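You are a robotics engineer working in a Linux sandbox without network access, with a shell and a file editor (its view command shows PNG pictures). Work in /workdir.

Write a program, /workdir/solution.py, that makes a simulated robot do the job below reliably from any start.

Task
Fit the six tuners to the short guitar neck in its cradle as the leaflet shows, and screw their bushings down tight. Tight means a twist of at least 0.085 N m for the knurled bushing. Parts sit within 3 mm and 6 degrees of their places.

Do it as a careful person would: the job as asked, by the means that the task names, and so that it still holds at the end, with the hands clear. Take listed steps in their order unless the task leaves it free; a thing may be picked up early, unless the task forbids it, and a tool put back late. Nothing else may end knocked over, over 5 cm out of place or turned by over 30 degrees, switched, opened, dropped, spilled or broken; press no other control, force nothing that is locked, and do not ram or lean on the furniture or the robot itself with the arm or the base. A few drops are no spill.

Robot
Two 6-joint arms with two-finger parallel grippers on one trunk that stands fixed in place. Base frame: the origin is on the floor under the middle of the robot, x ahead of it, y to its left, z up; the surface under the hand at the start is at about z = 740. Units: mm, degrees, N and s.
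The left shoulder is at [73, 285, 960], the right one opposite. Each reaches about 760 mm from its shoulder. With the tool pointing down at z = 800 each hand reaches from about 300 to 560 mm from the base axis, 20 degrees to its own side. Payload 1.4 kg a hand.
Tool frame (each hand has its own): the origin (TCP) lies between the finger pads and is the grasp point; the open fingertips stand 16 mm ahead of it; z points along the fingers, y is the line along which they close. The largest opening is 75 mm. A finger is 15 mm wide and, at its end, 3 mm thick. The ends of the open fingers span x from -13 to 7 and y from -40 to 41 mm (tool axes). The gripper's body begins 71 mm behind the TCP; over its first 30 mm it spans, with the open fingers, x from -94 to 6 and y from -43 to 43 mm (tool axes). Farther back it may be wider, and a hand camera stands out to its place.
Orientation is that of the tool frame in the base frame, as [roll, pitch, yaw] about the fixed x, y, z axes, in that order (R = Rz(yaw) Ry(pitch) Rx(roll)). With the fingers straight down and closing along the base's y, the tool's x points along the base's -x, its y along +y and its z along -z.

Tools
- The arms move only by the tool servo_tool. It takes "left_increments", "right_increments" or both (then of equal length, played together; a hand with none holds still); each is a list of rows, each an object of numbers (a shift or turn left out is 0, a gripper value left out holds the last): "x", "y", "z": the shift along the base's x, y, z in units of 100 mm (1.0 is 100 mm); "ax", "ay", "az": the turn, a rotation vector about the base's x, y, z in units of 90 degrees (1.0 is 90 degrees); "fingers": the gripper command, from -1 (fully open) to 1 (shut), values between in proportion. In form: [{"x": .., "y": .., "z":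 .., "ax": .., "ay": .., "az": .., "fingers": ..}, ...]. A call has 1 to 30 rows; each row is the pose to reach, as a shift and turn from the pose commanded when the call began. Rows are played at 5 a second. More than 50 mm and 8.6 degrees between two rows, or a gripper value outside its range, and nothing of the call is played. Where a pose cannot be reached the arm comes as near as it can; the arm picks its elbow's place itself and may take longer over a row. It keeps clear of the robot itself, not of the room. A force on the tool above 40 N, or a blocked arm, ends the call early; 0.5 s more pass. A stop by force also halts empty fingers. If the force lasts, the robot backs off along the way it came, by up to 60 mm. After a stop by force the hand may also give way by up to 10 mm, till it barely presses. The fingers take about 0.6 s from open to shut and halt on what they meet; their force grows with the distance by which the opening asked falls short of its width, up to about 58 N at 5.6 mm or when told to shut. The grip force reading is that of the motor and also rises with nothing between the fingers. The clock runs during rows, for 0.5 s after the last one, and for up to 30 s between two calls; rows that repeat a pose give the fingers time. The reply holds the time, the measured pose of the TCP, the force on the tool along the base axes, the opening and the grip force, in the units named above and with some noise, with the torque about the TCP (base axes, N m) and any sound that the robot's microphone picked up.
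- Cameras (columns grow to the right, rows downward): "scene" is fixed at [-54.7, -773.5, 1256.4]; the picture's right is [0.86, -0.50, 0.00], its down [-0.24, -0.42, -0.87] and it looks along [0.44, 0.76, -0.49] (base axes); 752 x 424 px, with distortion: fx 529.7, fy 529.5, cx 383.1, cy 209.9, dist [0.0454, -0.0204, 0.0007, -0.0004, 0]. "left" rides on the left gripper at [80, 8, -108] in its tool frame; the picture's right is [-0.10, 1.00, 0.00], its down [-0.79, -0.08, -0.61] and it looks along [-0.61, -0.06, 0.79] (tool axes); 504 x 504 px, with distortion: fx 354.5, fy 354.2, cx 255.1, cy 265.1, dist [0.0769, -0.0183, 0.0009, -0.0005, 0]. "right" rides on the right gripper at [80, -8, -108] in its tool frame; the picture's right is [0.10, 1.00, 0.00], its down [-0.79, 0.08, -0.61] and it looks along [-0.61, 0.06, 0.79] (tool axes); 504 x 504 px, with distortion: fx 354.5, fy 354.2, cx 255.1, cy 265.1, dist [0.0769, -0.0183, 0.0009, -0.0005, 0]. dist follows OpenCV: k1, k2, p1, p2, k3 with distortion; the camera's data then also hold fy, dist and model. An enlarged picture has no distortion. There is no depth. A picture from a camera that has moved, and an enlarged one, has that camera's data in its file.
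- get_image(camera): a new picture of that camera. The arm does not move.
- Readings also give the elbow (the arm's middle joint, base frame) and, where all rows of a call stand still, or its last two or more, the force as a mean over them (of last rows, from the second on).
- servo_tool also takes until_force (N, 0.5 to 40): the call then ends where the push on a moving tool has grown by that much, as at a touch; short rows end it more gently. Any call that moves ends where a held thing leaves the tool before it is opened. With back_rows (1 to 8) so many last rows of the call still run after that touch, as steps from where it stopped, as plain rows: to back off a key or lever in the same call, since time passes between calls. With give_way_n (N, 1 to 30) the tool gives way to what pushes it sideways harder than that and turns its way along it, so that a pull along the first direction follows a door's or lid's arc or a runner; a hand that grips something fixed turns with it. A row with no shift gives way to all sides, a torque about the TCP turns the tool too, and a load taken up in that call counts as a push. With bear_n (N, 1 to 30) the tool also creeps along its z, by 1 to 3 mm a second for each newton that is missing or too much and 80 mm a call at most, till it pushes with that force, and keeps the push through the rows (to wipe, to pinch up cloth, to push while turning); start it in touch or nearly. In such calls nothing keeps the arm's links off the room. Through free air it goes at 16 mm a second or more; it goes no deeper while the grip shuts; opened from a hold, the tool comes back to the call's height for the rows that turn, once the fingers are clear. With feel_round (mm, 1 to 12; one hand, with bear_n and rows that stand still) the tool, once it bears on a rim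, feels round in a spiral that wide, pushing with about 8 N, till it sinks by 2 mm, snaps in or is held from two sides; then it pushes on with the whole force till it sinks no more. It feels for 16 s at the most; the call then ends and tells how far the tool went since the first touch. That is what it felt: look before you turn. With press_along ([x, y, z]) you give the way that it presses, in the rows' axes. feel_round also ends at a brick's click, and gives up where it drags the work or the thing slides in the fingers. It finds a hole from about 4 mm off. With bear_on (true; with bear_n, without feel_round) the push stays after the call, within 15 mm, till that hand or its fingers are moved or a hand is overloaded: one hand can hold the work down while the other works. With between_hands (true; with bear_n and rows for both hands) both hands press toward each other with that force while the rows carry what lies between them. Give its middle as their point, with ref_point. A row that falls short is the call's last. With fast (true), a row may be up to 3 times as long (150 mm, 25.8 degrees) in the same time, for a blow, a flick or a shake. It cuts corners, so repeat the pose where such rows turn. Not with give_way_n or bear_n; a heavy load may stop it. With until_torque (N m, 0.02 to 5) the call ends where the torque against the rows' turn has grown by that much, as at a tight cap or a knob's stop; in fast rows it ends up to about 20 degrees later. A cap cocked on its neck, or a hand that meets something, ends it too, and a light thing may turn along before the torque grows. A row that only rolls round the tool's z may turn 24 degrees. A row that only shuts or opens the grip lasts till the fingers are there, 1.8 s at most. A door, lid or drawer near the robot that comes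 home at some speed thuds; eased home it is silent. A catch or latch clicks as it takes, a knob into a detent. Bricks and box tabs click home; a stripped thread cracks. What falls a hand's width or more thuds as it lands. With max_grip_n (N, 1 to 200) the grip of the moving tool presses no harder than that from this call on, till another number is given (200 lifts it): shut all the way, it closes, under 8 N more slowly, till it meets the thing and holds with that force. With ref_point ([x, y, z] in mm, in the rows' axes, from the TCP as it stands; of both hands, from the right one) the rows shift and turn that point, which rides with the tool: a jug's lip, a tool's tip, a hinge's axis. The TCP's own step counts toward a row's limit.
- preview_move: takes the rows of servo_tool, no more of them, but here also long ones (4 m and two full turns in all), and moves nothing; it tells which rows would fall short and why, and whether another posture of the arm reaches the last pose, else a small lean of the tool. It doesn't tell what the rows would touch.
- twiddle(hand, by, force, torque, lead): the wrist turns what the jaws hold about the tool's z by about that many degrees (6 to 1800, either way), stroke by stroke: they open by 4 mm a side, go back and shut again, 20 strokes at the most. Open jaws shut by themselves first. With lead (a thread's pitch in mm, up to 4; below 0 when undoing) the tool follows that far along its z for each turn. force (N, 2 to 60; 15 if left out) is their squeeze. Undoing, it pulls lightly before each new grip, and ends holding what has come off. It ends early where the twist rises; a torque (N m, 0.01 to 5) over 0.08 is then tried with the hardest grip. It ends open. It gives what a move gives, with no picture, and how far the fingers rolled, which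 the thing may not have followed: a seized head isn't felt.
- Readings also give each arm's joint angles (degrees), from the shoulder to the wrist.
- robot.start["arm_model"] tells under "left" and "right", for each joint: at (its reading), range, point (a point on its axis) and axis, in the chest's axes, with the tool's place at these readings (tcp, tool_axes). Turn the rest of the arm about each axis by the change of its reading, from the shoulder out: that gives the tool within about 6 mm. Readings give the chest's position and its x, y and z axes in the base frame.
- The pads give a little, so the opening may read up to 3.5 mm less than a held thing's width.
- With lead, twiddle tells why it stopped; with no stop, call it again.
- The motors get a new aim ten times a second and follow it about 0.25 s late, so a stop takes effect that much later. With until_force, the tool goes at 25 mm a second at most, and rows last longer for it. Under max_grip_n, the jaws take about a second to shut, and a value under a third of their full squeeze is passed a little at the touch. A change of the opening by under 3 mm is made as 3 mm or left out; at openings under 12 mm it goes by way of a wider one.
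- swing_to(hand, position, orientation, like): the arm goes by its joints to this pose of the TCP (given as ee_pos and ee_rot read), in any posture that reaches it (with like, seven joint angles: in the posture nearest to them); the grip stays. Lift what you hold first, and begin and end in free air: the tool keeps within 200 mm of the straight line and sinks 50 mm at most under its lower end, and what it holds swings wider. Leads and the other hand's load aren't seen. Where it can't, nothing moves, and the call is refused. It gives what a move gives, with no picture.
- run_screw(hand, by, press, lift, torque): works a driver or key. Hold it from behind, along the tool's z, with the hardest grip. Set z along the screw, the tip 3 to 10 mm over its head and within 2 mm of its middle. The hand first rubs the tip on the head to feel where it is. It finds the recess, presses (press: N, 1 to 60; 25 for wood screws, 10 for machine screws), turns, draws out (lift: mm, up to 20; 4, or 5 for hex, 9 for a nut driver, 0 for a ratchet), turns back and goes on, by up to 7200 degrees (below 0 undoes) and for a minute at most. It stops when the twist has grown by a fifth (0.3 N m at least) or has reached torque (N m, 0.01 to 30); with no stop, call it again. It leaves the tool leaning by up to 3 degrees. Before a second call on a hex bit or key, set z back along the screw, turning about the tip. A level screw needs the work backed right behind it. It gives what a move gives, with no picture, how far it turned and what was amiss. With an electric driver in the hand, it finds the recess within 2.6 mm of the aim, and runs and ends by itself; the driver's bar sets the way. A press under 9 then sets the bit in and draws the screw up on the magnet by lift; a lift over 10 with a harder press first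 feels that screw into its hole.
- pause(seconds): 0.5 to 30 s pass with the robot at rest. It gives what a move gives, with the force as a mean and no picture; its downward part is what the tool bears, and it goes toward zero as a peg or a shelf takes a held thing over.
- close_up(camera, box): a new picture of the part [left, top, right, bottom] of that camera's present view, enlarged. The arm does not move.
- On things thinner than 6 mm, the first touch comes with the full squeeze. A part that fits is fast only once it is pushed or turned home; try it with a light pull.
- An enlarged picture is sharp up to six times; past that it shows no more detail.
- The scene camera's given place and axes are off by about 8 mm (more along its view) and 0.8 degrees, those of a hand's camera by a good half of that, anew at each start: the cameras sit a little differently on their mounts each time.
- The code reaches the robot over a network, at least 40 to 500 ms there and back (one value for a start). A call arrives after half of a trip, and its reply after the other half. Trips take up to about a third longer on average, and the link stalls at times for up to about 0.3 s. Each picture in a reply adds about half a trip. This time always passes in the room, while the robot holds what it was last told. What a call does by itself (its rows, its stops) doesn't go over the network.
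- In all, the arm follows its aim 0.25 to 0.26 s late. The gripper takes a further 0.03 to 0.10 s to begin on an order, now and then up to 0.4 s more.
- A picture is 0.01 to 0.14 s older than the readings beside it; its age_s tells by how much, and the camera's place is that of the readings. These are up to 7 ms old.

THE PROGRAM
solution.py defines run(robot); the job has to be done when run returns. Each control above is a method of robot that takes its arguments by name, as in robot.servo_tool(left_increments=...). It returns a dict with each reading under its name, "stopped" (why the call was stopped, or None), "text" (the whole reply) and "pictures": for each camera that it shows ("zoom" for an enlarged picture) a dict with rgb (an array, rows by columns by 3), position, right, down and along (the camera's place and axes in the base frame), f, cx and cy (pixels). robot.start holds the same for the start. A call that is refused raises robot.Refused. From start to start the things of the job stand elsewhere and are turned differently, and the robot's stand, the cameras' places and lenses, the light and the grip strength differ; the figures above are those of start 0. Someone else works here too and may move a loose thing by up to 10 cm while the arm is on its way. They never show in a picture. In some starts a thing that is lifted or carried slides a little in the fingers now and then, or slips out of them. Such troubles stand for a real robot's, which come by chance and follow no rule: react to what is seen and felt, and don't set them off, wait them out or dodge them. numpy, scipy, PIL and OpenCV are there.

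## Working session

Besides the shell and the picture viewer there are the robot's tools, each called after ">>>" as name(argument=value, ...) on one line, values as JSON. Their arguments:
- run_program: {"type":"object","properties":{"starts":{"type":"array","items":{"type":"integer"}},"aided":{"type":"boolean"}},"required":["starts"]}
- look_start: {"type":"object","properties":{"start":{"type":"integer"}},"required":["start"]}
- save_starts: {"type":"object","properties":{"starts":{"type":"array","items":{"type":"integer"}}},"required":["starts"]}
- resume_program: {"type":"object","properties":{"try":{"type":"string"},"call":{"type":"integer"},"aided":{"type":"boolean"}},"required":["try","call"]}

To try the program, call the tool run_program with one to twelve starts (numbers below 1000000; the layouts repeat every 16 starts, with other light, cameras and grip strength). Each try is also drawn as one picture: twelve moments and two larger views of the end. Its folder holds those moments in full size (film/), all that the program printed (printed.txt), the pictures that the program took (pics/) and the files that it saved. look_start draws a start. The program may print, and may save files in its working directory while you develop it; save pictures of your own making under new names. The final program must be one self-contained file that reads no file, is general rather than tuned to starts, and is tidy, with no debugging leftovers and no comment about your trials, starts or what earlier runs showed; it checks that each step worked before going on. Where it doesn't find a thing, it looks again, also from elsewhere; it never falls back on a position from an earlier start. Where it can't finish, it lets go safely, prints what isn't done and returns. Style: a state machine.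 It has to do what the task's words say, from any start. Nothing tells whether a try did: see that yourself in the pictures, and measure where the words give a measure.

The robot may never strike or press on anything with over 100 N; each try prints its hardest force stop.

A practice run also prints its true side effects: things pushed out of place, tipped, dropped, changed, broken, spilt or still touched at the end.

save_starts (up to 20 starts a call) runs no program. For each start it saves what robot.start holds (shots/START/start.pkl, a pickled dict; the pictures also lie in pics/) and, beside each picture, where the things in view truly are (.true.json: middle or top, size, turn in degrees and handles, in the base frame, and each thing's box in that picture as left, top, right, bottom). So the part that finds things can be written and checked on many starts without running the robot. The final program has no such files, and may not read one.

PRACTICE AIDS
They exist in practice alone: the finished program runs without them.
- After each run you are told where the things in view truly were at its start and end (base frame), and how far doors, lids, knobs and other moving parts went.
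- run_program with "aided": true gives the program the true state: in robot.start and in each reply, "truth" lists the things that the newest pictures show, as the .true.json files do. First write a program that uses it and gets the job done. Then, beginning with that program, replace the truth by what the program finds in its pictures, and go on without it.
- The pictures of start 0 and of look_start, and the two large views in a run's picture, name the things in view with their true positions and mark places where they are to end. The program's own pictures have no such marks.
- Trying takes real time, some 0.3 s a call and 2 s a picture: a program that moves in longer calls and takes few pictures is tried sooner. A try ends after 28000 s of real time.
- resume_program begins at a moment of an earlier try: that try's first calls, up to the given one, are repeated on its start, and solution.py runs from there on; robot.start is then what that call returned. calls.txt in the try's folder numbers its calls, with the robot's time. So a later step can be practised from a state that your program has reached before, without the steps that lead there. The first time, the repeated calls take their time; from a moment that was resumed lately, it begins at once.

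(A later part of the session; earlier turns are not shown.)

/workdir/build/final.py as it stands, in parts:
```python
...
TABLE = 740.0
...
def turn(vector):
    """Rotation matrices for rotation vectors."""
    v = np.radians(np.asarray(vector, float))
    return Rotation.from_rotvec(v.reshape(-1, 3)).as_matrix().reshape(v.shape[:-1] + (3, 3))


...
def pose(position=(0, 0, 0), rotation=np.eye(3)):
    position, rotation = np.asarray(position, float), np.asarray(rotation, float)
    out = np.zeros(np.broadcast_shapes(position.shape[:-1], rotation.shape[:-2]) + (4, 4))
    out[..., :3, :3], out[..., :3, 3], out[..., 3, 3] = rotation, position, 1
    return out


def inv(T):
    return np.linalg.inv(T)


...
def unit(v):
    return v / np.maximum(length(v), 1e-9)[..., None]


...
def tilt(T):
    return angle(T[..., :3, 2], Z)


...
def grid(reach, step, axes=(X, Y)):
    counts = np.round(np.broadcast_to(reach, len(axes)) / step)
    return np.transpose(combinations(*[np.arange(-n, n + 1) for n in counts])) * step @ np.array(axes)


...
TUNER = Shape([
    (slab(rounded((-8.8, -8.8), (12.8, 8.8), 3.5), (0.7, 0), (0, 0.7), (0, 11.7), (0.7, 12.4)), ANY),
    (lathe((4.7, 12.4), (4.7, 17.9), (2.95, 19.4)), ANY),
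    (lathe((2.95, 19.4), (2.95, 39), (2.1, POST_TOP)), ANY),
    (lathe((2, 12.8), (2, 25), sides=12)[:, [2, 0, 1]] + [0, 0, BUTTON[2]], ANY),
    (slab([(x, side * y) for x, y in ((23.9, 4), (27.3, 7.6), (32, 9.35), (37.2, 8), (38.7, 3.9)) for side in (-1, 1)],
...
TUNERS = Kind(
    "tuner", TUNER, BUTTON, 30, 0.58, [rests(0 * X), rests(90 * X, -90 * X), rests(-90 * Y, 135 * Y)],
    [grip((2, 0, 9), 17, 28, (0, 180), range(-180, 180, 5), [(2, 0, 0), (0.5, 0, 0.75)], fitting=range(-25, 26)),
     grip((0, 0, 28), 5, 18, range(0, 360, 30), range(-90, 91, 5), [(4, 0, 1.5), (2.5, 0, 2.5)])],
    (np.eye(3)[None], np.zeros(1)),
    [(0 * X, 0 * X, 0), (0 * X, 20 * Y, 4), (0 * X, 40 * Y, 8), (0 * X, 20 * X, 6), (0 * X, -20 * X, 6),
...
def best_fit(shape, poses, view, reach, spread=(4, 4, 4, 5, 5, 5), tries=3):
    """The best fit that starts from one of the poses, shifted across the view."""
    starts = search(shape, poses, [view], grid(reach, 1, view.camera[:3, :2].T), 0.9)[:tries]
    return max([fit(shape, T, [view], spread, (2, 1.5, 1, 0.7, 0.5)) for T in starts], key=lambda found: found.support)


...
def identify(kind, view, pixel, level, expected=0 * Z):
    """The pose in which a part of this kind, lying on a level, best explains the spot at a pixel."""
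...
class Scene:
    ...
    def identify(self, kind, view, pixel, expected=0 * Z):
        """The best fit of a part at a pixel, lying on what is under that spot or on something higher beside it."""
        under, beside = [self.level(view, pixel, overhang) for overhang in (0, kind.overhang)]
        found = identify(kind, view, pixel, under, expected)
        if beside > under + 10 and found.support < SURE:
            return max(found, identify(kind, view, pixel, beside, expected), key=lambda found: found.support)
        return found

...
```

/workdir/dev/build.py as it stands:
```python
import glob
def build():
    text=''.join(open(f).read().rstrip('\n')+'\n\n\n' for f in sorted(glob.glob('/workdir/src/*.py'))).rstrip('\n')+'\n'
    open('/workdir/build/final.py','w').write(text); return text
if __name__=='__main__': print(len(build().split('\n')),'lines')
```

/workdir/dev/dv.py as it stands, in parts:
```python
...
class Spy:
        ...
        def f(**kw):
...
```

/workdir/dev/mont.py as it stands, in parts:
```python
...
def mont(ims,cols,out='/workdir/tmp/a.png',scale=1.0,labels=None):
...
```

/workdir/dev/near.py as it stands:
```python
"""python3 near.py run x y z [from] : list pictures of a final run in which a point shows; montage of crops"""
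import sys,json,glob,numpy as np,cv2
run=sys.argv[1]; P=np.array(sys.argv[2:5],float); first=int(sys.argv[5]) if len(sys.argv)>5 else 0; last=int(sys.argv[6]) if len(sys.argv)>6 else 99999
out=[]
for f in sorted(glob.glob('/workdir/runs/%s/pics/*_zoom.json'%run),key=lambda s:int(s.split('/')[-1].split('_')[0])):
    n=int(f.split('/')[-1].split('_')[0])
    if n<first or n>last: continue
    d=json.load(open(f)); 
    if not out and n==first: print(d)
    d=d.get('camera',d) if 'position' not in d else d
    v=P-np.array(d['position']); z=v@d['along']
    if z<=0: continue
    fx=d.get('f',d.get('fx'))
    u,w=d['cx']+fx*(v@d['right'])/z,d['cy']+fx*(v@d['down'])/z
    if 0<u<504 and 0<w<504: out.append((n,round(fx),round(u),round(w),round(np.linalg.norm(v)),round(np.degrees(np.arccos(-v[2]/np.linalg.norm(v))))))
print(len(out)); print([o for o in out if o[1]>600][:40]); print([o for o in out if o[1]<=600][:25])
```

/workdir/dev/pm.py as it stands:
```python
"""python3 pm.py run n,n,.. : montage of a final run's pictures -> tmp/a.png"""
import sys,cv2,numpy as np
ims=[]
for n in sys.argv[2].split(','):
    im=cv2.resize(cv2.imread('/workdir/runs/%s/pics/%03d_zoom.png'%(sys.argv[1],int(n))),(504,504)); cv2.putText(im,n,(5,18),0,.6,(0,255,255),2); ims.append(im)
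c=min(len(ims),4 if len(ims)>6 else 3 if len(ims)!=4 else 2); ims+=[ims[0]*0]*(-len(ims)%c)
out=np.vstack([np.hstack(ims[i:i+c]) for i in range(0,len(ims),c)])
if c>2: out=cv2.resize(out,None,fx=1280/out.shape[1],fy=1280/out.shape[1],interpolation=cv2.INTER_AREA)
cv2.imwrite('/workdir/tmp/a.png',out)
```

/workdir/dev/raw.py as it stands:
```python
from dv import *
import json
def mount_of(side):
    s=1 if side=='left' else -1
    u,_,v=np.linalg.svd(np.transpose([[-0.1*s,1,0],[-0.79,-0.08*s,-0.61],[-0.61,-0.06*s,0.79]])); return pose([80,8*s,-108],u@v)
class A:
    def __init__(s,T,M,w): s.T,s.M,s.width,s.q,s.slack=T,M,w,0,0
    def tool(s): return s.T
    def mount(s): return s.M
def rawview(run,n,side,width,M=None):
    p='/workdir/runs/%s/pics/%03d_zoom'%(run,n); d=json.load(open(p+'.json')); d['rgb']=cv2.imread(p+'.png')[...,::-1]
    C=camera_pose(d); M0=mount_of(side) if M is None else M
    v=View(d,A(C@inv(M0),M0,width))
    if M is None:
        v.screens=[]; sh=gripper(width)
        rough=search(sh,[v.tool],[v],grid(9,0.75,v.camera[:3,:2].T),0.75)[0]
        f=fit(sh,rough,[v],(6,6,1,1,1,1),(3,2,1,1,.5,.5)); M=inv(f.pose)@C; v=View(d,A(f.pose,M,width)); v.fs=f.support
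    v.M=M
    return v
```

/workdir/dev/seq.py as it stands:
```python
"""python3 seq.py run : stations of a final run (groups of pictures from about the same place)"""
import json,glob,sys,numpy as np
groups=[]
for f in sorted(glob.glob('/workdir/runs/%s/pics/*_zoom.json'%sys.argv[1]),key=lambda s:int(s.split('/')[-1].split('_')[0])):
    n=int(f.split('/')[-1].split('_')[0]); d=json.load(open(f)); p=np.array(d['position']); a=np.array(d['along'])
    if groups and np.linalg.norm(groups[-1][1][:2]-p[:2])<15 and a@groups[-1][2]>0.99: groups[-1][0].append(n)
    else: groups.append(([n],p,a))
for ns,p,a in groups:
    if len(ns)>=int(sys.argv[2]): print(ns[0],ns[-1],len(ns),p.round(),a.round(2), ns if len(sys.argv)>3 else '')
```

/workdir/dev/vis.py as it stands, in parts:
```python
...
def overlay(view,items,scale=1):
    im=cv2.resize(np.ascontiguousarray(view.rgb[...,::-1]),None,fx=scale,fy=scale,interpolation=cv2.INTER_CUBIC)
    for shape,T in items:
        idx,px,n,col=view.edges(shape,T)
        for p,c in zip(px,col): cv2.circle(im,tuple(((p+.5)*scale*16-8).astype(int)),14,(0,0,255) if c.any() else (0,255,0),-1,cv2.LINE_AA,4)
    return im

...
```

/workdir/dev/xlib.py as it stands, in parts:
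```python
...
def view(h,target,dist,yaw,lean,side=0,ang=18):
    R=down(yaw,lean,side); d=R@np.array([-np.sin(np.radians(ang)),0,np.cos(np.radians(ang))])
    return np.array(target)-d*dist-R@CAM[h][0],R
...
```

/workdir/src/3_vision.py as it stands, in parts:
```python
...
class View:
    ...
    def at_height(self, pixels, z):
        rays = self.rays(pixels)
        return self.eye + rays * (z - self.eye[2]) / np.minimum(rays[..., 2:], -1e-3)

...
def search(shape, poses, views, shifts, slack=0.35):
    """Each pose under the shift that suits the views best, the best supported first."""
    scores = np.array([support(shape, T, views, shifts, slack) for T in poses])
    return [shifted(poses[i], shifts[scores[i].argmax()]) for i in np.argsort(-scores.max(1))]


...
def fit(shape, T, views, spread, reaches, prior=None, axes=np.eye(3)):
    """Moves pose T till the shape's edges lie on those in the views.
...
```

View /workdir/tmp/a.png

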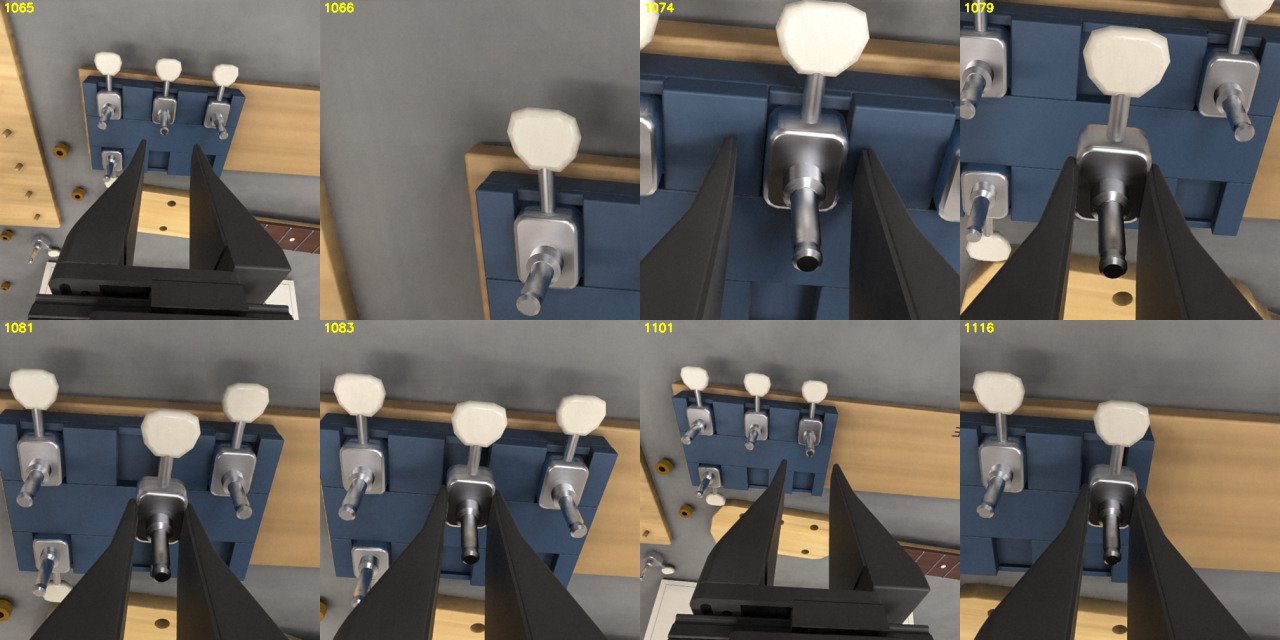

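```bash
cd /workdir; cp tmp/src_066/3_vision.py src/3_vision.py; python3 dev/build.py; cd dev; cat > r7.py <<'E'
from raw import *
from show import load
from scipy.spatial.transform import Rotation as Ro
JOLTS=pose(rotation=turn(np.vstack([a*unit(g) for a in(15,32) for g in [grid(1,1,(X,Y,Z))[np.arange(27)!=13]]])))
def climb(kind,view,found):
    mid=pose(kind.shape.corners.mean(0))
    for _ in range(4):
        better=best_fit(kind.shape,found.pose@mid@JOLTS@inv(mid),view,5,(8,8,8,8,8,8))
        if better.support<found.support+0.02: break
        found=better
    return found
ALL=Ro.random(1500,random_state=0).as_matrix()
def globe(kind,view,pixel,level):
    p=view.at_height(pixel,level+7); out=[]
    for anchor in (kind.anchor,):
        poses=pose(p,ALL)@pose(-anchor)
        rough=search(kind.shape,poses,[view],grid(6,2,view.camera[:3,:2].T),1.3)[:8]
        out+=[fit(kind.shape,T,[view],(8,8,8,10,10,10),(4,3,2,1.5,1,.7,.5)) for T in rough]
    return max(out,key=lambda f:f.support)
cases=[]
for n in (594,596,597,612,657,898,1174,1297,1322,1679,1694,313):
    v=rawview('066_start317',n,'right',75,mount_of('right')); cases.append((n,v,v.centre*0+252,TABLE))
ims=[]
for n,v,px,level in cases:
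    v.screens=[]
    t=time.time(); f=identify(TUNERS,v,px,level); t1=time.time(); c=climb(TUNERS,v,f); t2=time.time(); g=climb(TUNERS,v,globe(TUNERS,v,px,level)); t3=time.time()
    print(n,'rest %.2f (%.1fs) climb %.2f (%.1fs) globe %.2f (%.1fs)'%(f.support,t1-t,c.support,t2-t1,g.support,t3-t2),c.pose[:3,3],tilt(c.pose).round(),g.pose[:3,3],tilt(g.pose).round())
    ims.append(overlay(v,[(TUNER,max(c,g,key=lambda f:f.support).pose)]))
mont(ims,4)
E
python3 r7.py; cat mont.py
```

```text
2329 lines
594 rest 0.49 (1.8s) climb 0.49 (0.3s) globe 0.70 (4.6s) [238.4  -13.62 744.1 ] 12.0 [269.31 -53.19 762.41] 50.0
596 rest 0.51 (1.5s) climb 0.60 (0.4s) globe 0.57 (4.3s) [256.59 -55.07 769.43] 144.0 [260.16 -68.27 764.13] 70.0
597 rest 0.42 (1.8s) climb 0.49 (0.9s) globe 0.65 (4.8s) [223.72 -20.19 744.93] 43.0 [275.02 -55.12 767.71] 55.0
612 rest 0.45 (1.9s) climb 0.52 (0.6s) globe 0.64 (4.7s) [220.25 -79.21 751.05] 17.0 [267.24 -35.82 768.74] 42.0
657 rest 0.45 (1.9s) climb 0.54 (0.8s) globe 0.52 (4.5s) [238.86 -28.85 776.1 ] 126.0 [261.38 -12.75 762.15] 39.0
898 rest 0.50 (1.6s) climb 0.55 (0.4s) globe 0.62 (4.1s) [229.3  -82.78 774.23] 137.0 [241.94 -86.96 769.99] 56.0
1174 rest 0.52 (1.6s) climb 0.69 (0.5s) globe 0.84 (4.4s) [253.68 -50.54 767.05] 145.0 [260.39 -47.55 756.44] 36.0
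1297 rest 0.39 (1.6s) climb 0.86 (0.7s) globe 0.51 (4.0s) [263.18 -55.62 758.64] 37.0 [257.86 -67.65 755.9 ] 76.0
1322 rest 0.44 (1.8s) climb 0.55 (0.5s) globe 0.55 (4.4s) [251.58 -38.05 781.19] 127.0 [260.27 -32.93 775.93] 106.0
1679 rest 0.37 (1.9s) climb 0.37 (0.3s) globe 0.51 (4.2s) [228.65 -55.73 738.13] 7.0 [261.94 -66.94 777.98] 87.0
1694 rest 0.31 (1.6s) climb 0.31 (0.3s) globe 0.77 (5.1s) [227.46 -54.48 755.82] 92.0 [251.03 -63.17 763.03] 37.0
313 rest 0.39 (1.9s) climb 0.39 (0.3s) globe 0.55 (4.5s) [198.5  -42.42 742.72] 2.0 [249.8  -74.94 762.17] 42.0
import sys,cv2,numpy as np,os
def mont(ims,cols,out='/workdir/tmp/a.png',scale=1.0,labels=None):
    ims=[cv2.imread(i) if isinstance(i,str) else i for i in ims]
    H=max(i.shape[0] for i in ims); W=max(i.shape[1] for i in ims)
    o=[]
    for k,i in enumerate(ims):
        if i.ndim==2: i=cv2.cvtColor(i,cv2.COLOR_GRAY2BGR)
        c=np.zeros((H,W,3),np.uint8); c[:i.shape[0],:i.shape[1]]=i
        if scale!=1: c=cv2.resize(c,None,fx=scale,fy=scale,interpolation=cv2.INTER_AREA if scale<1 else cv2.INTER_CUBIC)
        if labels: cv2.putText(c,str(labels[k]),(3,14),0,0.45,(0,0,255),1,cv2.LINE_AA)
        o.append(c)
    while len(o)%cols: o.append(np.zeros_like(o[0]))
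    cv2.imwrite(out,np.vstack([np.hstack(o[i:i+cols]) for i in range(0,len(o),cols)]))
if __name__=='__main__':
    fs=sys.argv[3:]; mont(fs,int(sys.argv[1]),scale=float(sys.argv[2]),labels=[os.path.basename(f)[:-4] for f in fs])
```

View /workdir/tmp/a.png

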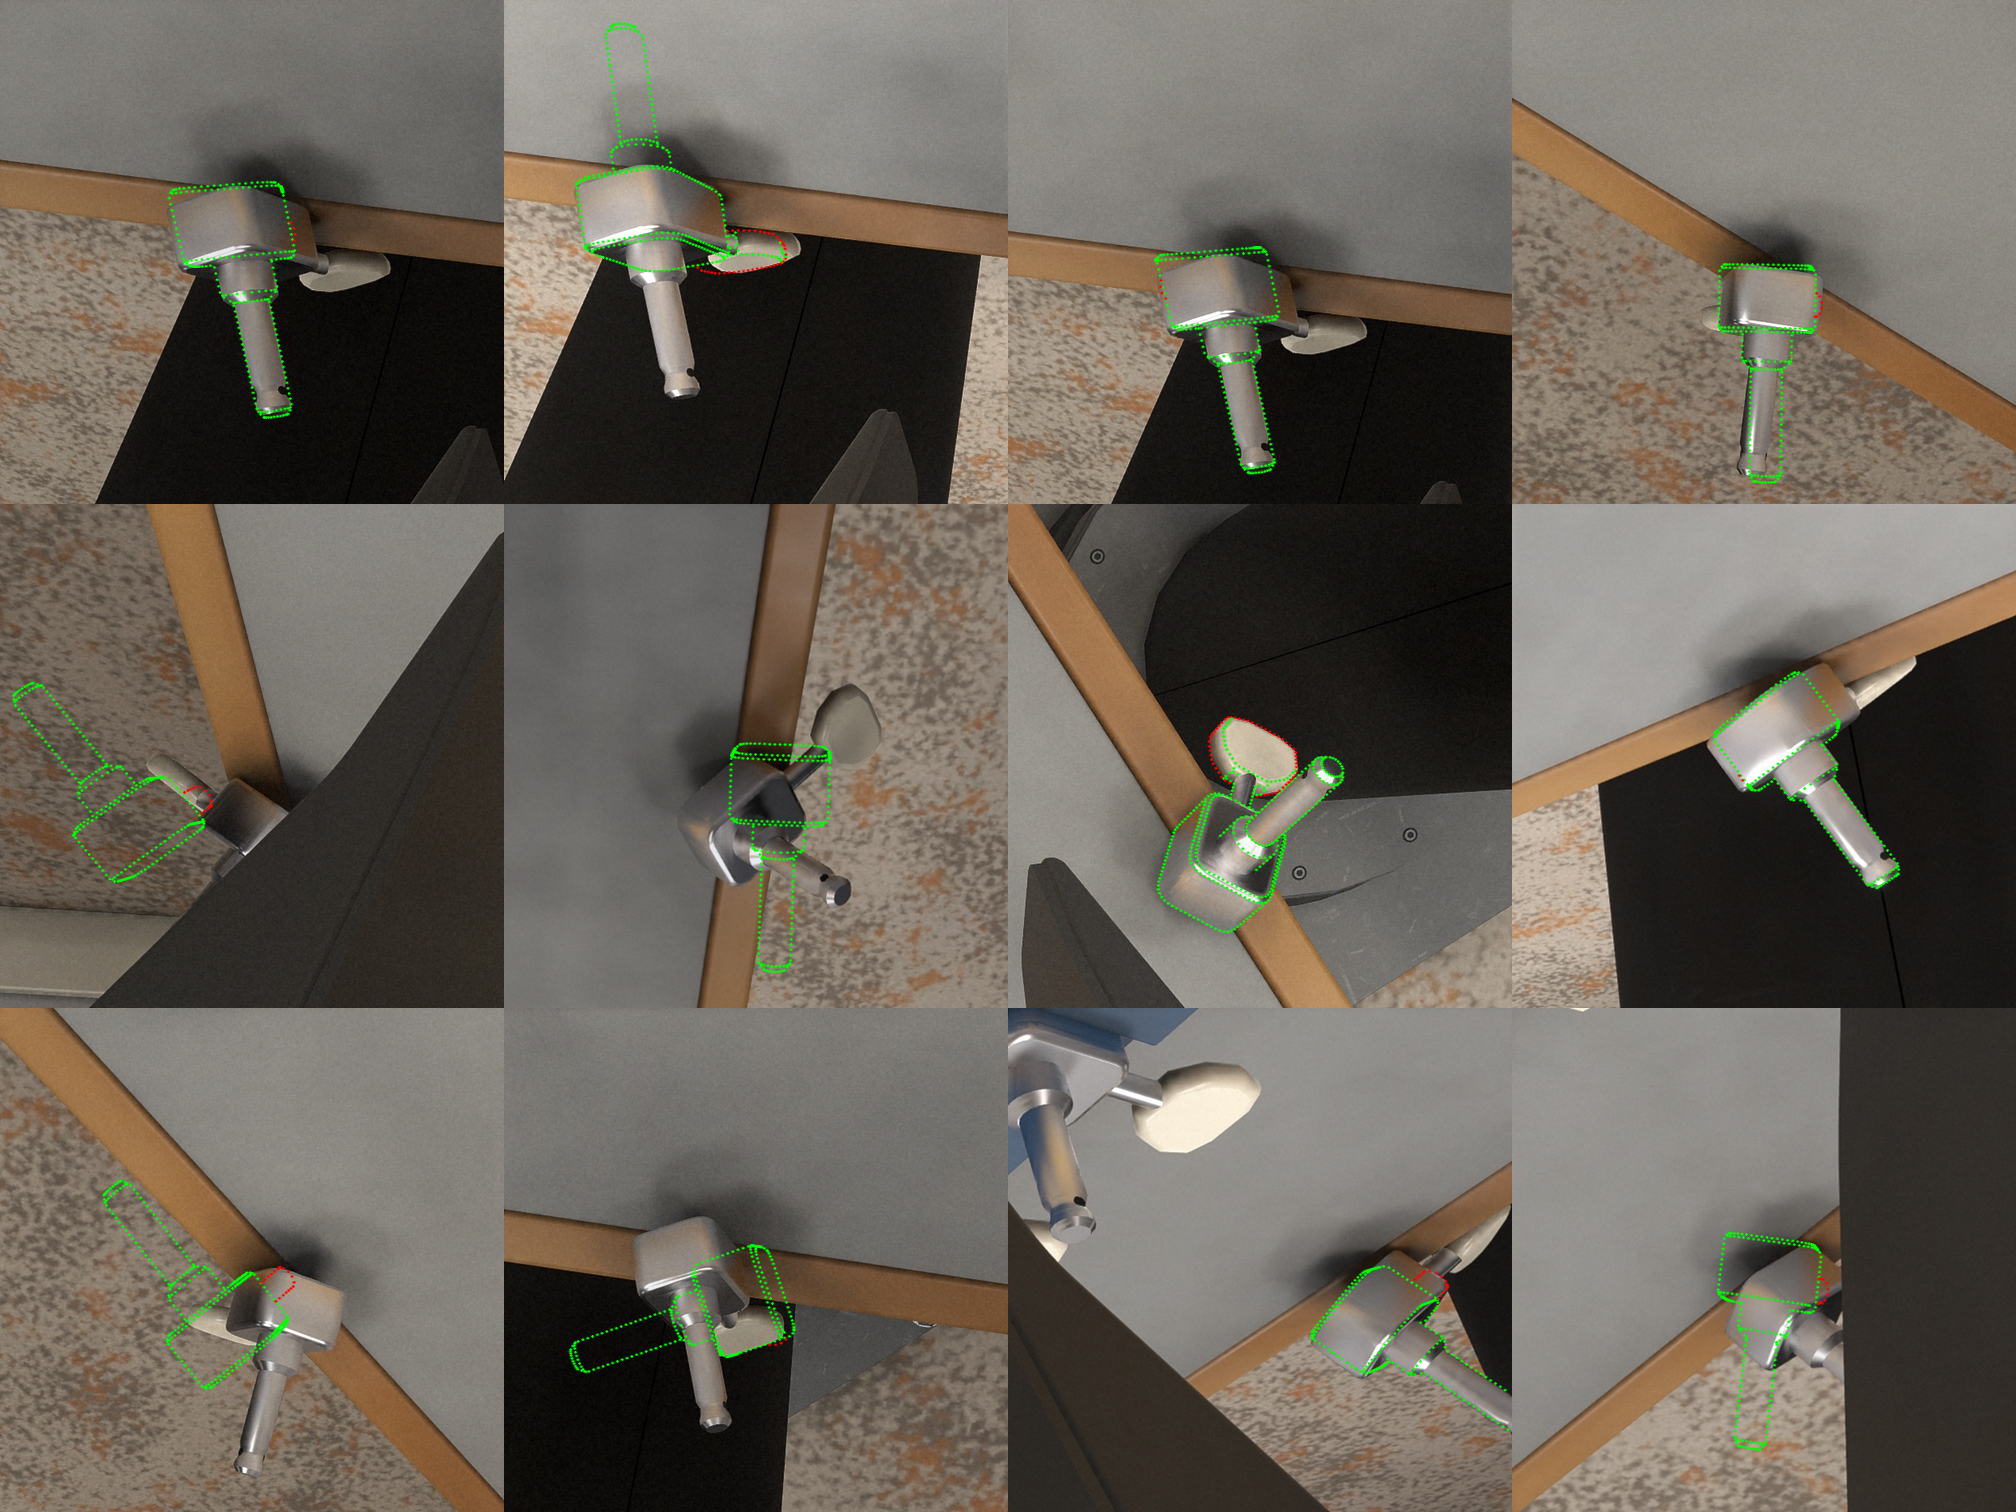

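```bash
cd /workdir; md5sum solution.py tmp/solution_066.py; python3 dev/build.py; md5sum build/final.py; wc -l src/*
```

```text
1dd2bcb87dd1460e6f87fb4428bf171f  solution.py
1dd2bcb87dd1460e6f87fb4428bf171f  tmp/solution_066.py
2329 lines
1dd2bcb87dd1460e6f87fb4428bf171f  build/final.py
   122 src/1_geometry.py
   138 src/2_arm.py
   255 src/3_vision.py
   176 src/4_models.py
    56 src/4b_kinds.py
   254 src/5_motion.py
   178 src/6_finding.py
   309 src/7_scene.py
   232 src/8_planning.py
   596 src/9_job.py
  2316 total
```

```bash
cd /workdir; cat src/7_scene.py
```

```text
# ---------------------------------------------------------------- what is where

ON_TABLE = (3, 3, 0.05, 0.01, 0.01, 0.3)


def flat_on(T, z):
    return pose([*T[:2, 3], z], about(Z, bearing(T[:3, 0])))


class Part(Thing):
    """A tuner or a bushing; place is its index in PLACES once it is fitted."""

    def __init__(self, kind, T):
        super().__init__(kind.shape, T)
        self.kind, self.place, self.mishaps, self.misjudged = kind, None, 0, 0
        self.turned, self.tight = 0, False

    @property
    def anchor(self):
        return apply(self.pose, self.kind.anchor)

    @property
    def middle(self):
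        return apply(self.pose, (self.shape.corners.min(0) + self.shape.corners.max(0)) / 2)


class Scene:
    """What the cameras have shown so far."""

    def __init__(self):
        self.trunk, self.bounds = Thing(TRUNK, np.eye(4)), Thing(UNSEEN, np.eye(4))
        self.cradle = self.neck = self.board = self.leaflet = None
        self.parts, self.dismissed = [], []
        self.seen = np.zeros(CHART.shape[:2], bool)

    def things(self, *but):
        known = [self.trunk, self.cradle, self.neck, self.board, self.leaflet, *self.parts]
        return [thing for thing in known if thing is not None and thing not in but]

    def forget(self, thing):
        self.parts = [part for part in self.parts if part is not thing]
        if thing is self.neck:
            self.neck = None

    def relief(self, *but):
        return Relief([self.bounds, *self.things(self.trunk, *but)])

    def loose(self, kind=None):
        return [part for part in self.parts if part.place is None and kind in (None, part.kind)]

    def fitted(self, kind):
        return {part.place: part for part in self.parts if part.place is not None and part.kind is kind}

    def strays(self):
        """The loose parts that lie on the block or on the headstock over it."""
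        return [part for part in self.loose() if part.middle[2] > BLOCK_TOP and length(part.middle - self.cradle.position) < 90]

    def wanted(self, kind):
        """The parts that may be taken next; strays are in the way, and so come first."""
        return [part for part in self.strays() if part.kind is kind] or self.loose(kind)

    def urgent(self, kind):
        """Those of the wanted parts that lie so near the block that the tuners' buttons would box them in."""
        return [part for part in self.wanted(kind) if (np.abs(apply(inv(self.cradle.pose), part.middle)[:2]) < 90).all()]

    def missing(self, kind):
        return len(PLACES) - len(self.loose(kind)) - len(self.fitted(kind))

    def pocket(self, place):
        """The pose of a tuner in its pocket."""
        return self.cradle.pose @ pose(PLACES[place] - POCKET_DEPTH * Z, about(Z, bearing(PLACES[place] * X)))

    def place_at(self, point):
        """The place that lies nearest to a point."""
        return int(length(apply(self.cradle.pose, PLACES) - point).argmin())

    def neck_error(self):
        """The shift and turn by which the neck lies off its seat."""
        return gap(NECK_SEAT, inv(self.cradle.pose) @ self.neck.pose)

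    def onto(self, view, *subjects):
        """The view of the subjects, past everything else."""
        return view.past(self.things(self.board, *subjects))

    def level(self, view, pixel, overhang=0):
        """The height of what a part lies on that shows at a pixel, where it may overhang that by so much."""
        levels = np.arange(BLOCK_TOP + 40, TABLE - 0.1, -0.2)
        points = view.at_height(np.tile(pixel, (len(levels), 1)), levels[:, None] + 7)
        relief = Relief(self.things(self.trunk, self.leaflet, *self.parts))
        return levels[np.argmax(relief.under(points[:, None] + grid(4, 4), overhang).min(1) >= levels - 0.1)]

    def identify(self, kind, view, pixel, expected=0 * Z):
        """The best fit of a part at a pixel, lying on what is under that spot or on something higher beside it."""
        under, beside = [self.level(view, pixel, overhang) for overhang in (0, kind.overhang)]
        found = identify(kind, view, pixel, under, expected)
        if beside > under + 10 and found.support < SURE:
            return max(found, identify(kind, view, pixel, beside, expected), key=lambda found: found.support)
        return found

    def track(self, thing, view, spread, reach=0, least=0.35):
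        """Follows a thing to where the view shows it; tells whether it does."""
        view = self.onto(view, thing)
        found = (best_fit(thing.shape, [thing.pose], view, reach, spread) if reach
                 else fit(thing.shape, thing.pose, [view], spread, (4, 3, 2, 1, 0.7, 0.5)))
        if found.support > least:
            thing.pose = found.pose
        return found.support > least

    def in_sight(self, thing, view):
        """How many of a thing's edge samples lie in plain view from above."""
        points = apply(thing.pose, thing.shape.point[self.onto(view, thing).edges(thing.shape, thing.pose)[0]])
        return (angle(view.eye - points, Z) < 60).sum()

    def examine(self, arm, point):
        """Enlarges a spot, and notes the part that it turns out to be."""
        view = self.onto(arm.look(point, 100))
        for kind in (BUSHINGS, TUNERS):
            found = self.identify(kind, view, view.project(point))
            hidden = view.shows(apply(found.pose, kind.shape.corners)).mean() < 0.6
            if found.support > kind.proof + 0.22 * hidden:
                part, place = Part(kind, found.pose), self.place_at(found.pose[:3, 3])
                if kind is BUSHINGS and self.on_post(part, place):
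                    part.place = place
                self.parts = [other for other in self.parts if length(other.anchor - part.anchor) > 11] + [part]
                return
        self.dismissed.append(point)

    def take_stock(self, arm, keen=False):
        """Brings the loose parts up to date with what the arm's camera shows; if keen, also on cradle and neck."""
        view = arm.look()
        for part in self.loose():
            if self.onto(view, part).shows(part.middle + grid(14, 7), 0).mean() > 0.9 or self.in_sight(part, view) > 100:
                if not self.track(part, view, (4, 4, 2, 0.3, 0.3, 2), 13, part.kind.proof - 0.15):
                    self.forget(part)
        for pixel in spots(self.onto(view, self.cradle, self.neck) if keen else self.onto(view), 1.3 if keen else 1.5):
            point = view.at_height(pixel, self.level(view, pixel) + 7)
            doubts = sum(length(point - other) < 9 for other in self.dismissed)
            plain = self.onto(view, self.cradle, self.neck).shows(point + grid(4, 4), 2).all()
            near = length(point - view.eye) < 450 and angle(view.eye - point, Z) < 62
            if plain and near and doubts < 2 and self.within(point):
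                self.examine(arm, point)
        shown = chart([view.past(self.things(self.board, *self.parts))], TABLE + 7, lambda _: np.ones(view.size)) > 0.9
        near = length(CHART - view.eye[:2]) < 1.1 * (view.eye[2] - TABLE)
        self.seen |= near & (cv2.erode(np.uint8(shown), disc(2)) > 0)
        return view

    def within(self, points):
        local = (points[..., :2] - self.cradle.position[:2]) @ self.cradle.pose[:2, :2]
        return ((local > WORK_AREA[0]) & (local < WORK_AREA[1])).all(-1)

    def unseen(self, focus):
        """The middle of the patch that is most worth looking at near a focus, or None if all is seen."""
        ground = (self.relief().under(CHART, 10) < TABLE + 20) & (CHART[..., 0] > 150)
        share = cv2.GaussianBlur(np.float32(ground & self.within(CHART) & ~self.seen), (0, 0), 40 / CELL)
        worth = np.where((share > 0.2) & ground & ~self.seen, share * np.exp(-length(CHART - focus[:2]) / 130), 0)
        if worth.max() > 0:
            point = CHART.reshape(-1, 2)[worth.argmax()]
            self.seen |= length(CHART - point) < 40
            return np.r_[point, TABLE]

    def sight(self, part, arm):
        """Measures a loose part from close by; tells whether it is there."""
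        view = self.onto(arm.look(part.middle, 1.2 * np.ptp(part.shape.corners, axis=0).max() + 30), part)
        pixel = view.project(part.anchor)
        found = best_fit(part.shape, [part.pose], view, 5)
        mistaken = upended(part.shape, found.pose, view)
        if mistaken or found.support < SURE:
            anew = self.identify(part.kind, view, pixel, part.pose[:3, 2] * (not mistaken))
            found = anew if mistaken or anew.support > max(found.support, part.kind.proof) else found
        if found.support > part.kind.proof - 0.1:
            part.pose = found.pose
        return found.support > part.kind.proof - 0.1

    # ---- the large things

    def find_large_things(self, views):
        views = [view.past([self.trunk, self.cradle]) for view in views]
        if self.neck is None:
            fits = [find_large(NECK, NECK_PATCHES, z, views) for z in (TABLE + HEAD_THICKNESS, BLOCK_TOP + NECK_SEAT[2, 3])]
            found = max(fits, key=lambda found: found.support)
            askew = fit(NECK, found.pose, views, (9, 9, 9, 2, 5, 2), (9, 6, 4, 3, 2))
            found = askew if askew.support > found.support + 0.12 else found
            self.neck = Thing(NECK, found.pose) if found.support > 0.38 else None
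        if self.board is None:
            found = find_large(BOARD, BOARD_PATCHES, TABLE + BOARD_THICKNESS, views)
            T = max(spin(found.pose, (0, 180)), key=lambda T: support(PEGS, T, views, grid(2, 0.5), 0.7).max())
            self.board = Thing(BOARD, T) if found.support > 0.45 else None
        if self.leaflet is None:
            found = find_large(LEAFLET, LEAFLET_PATCHES, TABLE, views)
            if found.support > 0.4:
                self.leaflet, self.bounds = Thing(LEAFLET, found.pose), Thing(NEIGHBOURS, self.cradle.pose)

    def track_large_things(self, view):
        """Follows the board and the loose neck; tells whether they are still there, and forgets them if not."""
        if self.board and self.in_sight(self.board, view) > 40 and not self.track(self.board, view, ON_TABLE, least=0.3):
            self.board = None
            return False
        if not self.neck_over_block() and self.in_sight(self.neck, view) > 40 and not self.track(self.neck, view, ON_TABLE):
            self.neck = None
        return self.neck is not None

    def track_fretboard(self, view):
        """Follows the lying neck by its sides; tells whether these and its frets are about where they were."""
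        if not self.track(self.neck, view, (6, 2, 1, 0.1, 0.3, 0.5)):
            return False
        along = [self.neck.pose[:3, 1]]
        shifts = grid(112, 8, along)
        scores = np.array([support(FRETS, T, [view], grid(4, 0.5, along), 0.6).max() for T in shifted(self.neck.pose, shifts)])
        return scores[length(shifts) < 36].max() > scores.max() - 0.2

    def track_neck(self, view):
        """Follows the neck while it is carried, and may have turned in the fingers."""
        if self.track(self.neck, view, (4, 4, 4, 1.5, 3, 1.5), least=0.6):
            return True
        middle = pose([0, NECK_MIDDLE, 0])
        tips = pose(rotation=turn(grid((8, 10), (2, 5), (X, Y))))
        view = self.onto(view, self.neck)
        rough = search(NECK, self.neck.pose @ middle @ tips @ inv(middle), [view], grid(16, 2), 2)[:3]
        found = max([fit(NECK, T, [view], (6, 6, 6, 2, 4, 2), (5, 4, 3, 2, 1, 0.7, 0.5)) for T in rough],
                    key=lambda found: found.support)
        if found.support > 0.45:
            self.neck.pose = found.pose
        return found.support > 0.45

    def local(self, thing, view):
        """The move that takes the cradle or the neck from where it is noted to where this view shows it."""
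        views = [self.onto(view, thing)]
        starts = thing.pose, search(thing.shape, [thing.pose], views, grid(6, 1), 0.7)[0]
        found = max([fit(thing.shape, T, views, (3, 3, 1, 0.3, 0.3, 0.5), (2, 1, 0.7, 0.5), thing.pose) for T in starts],
                    key=lambda found: found.support)
        move = found.pose @ inv(thing.pose)
        witnesses = (support(TUNER, move @ tuner.pose, [self.onto(view, tuner, self.cradle)], grid(1, 0.5), 0.5).max()
                     for tuner in self.fitted(TUNERS).values())
        if found.support < 0.2 and max(witnesses, default=0) < 0.7:
            raise Trouble("the cradle or the neck is not where it was")
        return move

    def neck_over_block(self):
        return self.neck is not None and length(self.neck_error()[:2]) < 70

    def neck_is_seated(self):
        """Whether the neck lies level, at the height at which it rests on the tuners and in the saddle."""
        _, _, height, pitch, roll, _ = np.abs(self.neck_error())
        return height < 3 and pitch < 1.1 and roll < 1.8

    def track_cradle(self, view):
        """Follows the cradle, or the neck where that lies on it; tells whether the view shows it."""
        if self.neck.position[2] > BLOCK_TOP:
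            if not self.track_neck(view):
                return False
            if self.fitted(BUSHINGS) or self.neck_is_seated():
                self.neck.pose = flat_on(self.neck.pose, BLOCK_TOP + NECK_SEAT[2, 3])
                self.track(self.neck, view, ON_TABLE)
            T = self.neck.pose @ inv(NECK_SEAT) if self.neck_is_seated() else self.cradle.pose
        else:
            view, spread = self.onto(view, self.cradle), (10, 10, 1, 0.3, 0.3, 3)
            fits = fit(CRADLE, self.cradle.pose, [view], spread, (3, 2, 1, 0.7, 0.5)), find_cradle(view, spread)
            found = max(fits, key=lambda found: found.support)
            if found.support < 0.33:
                return False
            T = found.pose
        if (strides(gap(self.cradle.pose, T)) > (2.5, 1)).any():
            self.cradle.pose = flat_on(T, BLOCK_TOP)
        return True

    # ---- fitted parts

    def goal(self, kind, place):
        """The pose at which a held part is let go into its place."""
        return raised(self.pocket(place), 4) if kind is TUNERS else self.neck.pose @ pose(PLACES[place] + 7 * Z)

    def on_post(self, bushing, place):
        return tilt(bushing.pose) < 15 and length(apply(self.cradle.pose @ NECK_SEAT, PLACES[place]) - bushing.position) < 7

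    def post_top(self, place, view):
        tuner = self.fitted(TUNERS)[place]
        move = self.local(self.neck, view)
        T = move @ self.neck.pose @ pose(PLACES[place] - (NECK_SEAT[2, 3] + POCKET_DEPTH) * Z)
        found = fit(POST, T, [self.onto(view, tuner)], (0.5, 0.5, 0.05, 0.01, 0.01, 0.01), (1, 0.7, 0.5, 0.4))
        return apply(found.pose if found.support > 0.4 else T, POST_TOP * Z)

    def check_tuner(self, part, view):
        """Tells whether a tuner sits in its pocket; if not, it counts as loose or as lost."""
        ground, tolerance = (self.neck, 3) if self.neck_over_block() else (self.cradle, 1.8)
        move, pocket = self.local(ground, view), self.pocket(part.place)
        part.pose = move @ pocket
        seen = self.track(part, view, (2, 2, 1, 3, 3, 3), 3, 0.4)
        error = gap(move @ pocket, part.pose)
        part.pose = inv(move) @ part.pose
        if seen and length(error[:3]) < tolerance and length(error[3:]) < 6.5:
            return True
        part.place = None
        if not seen:
            self.forget(part)
        return False

    def check_bushing(self, part, view):
        """How high a bushing's head stands over the headstock; None if it isn't on its post, and then it counts as lost."""
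        hole, fits = self.neck.pose @ pose(PLACES[part.place]), {}
        views = [self.onto(view, part, self.fitted(TUNERS).get(part.place))]
        for height in (1, 3, 5, 7):
            rough = search(mounted(height), [hole], views, grid(4, 0.5))[0]
            fits[height] = fit(mounted(height), rough, views, (2, 2, 0.2, 1, 1, 0.01), (0.7, 0.5, 0.4))
        height = max(fits, key=lambda height: fits[height].support)
        if fits[height].support < 0.68:
            self.forget(part)
            return None
        part.pose = raised(fits[height].pose, height - STEM)
        return height
```

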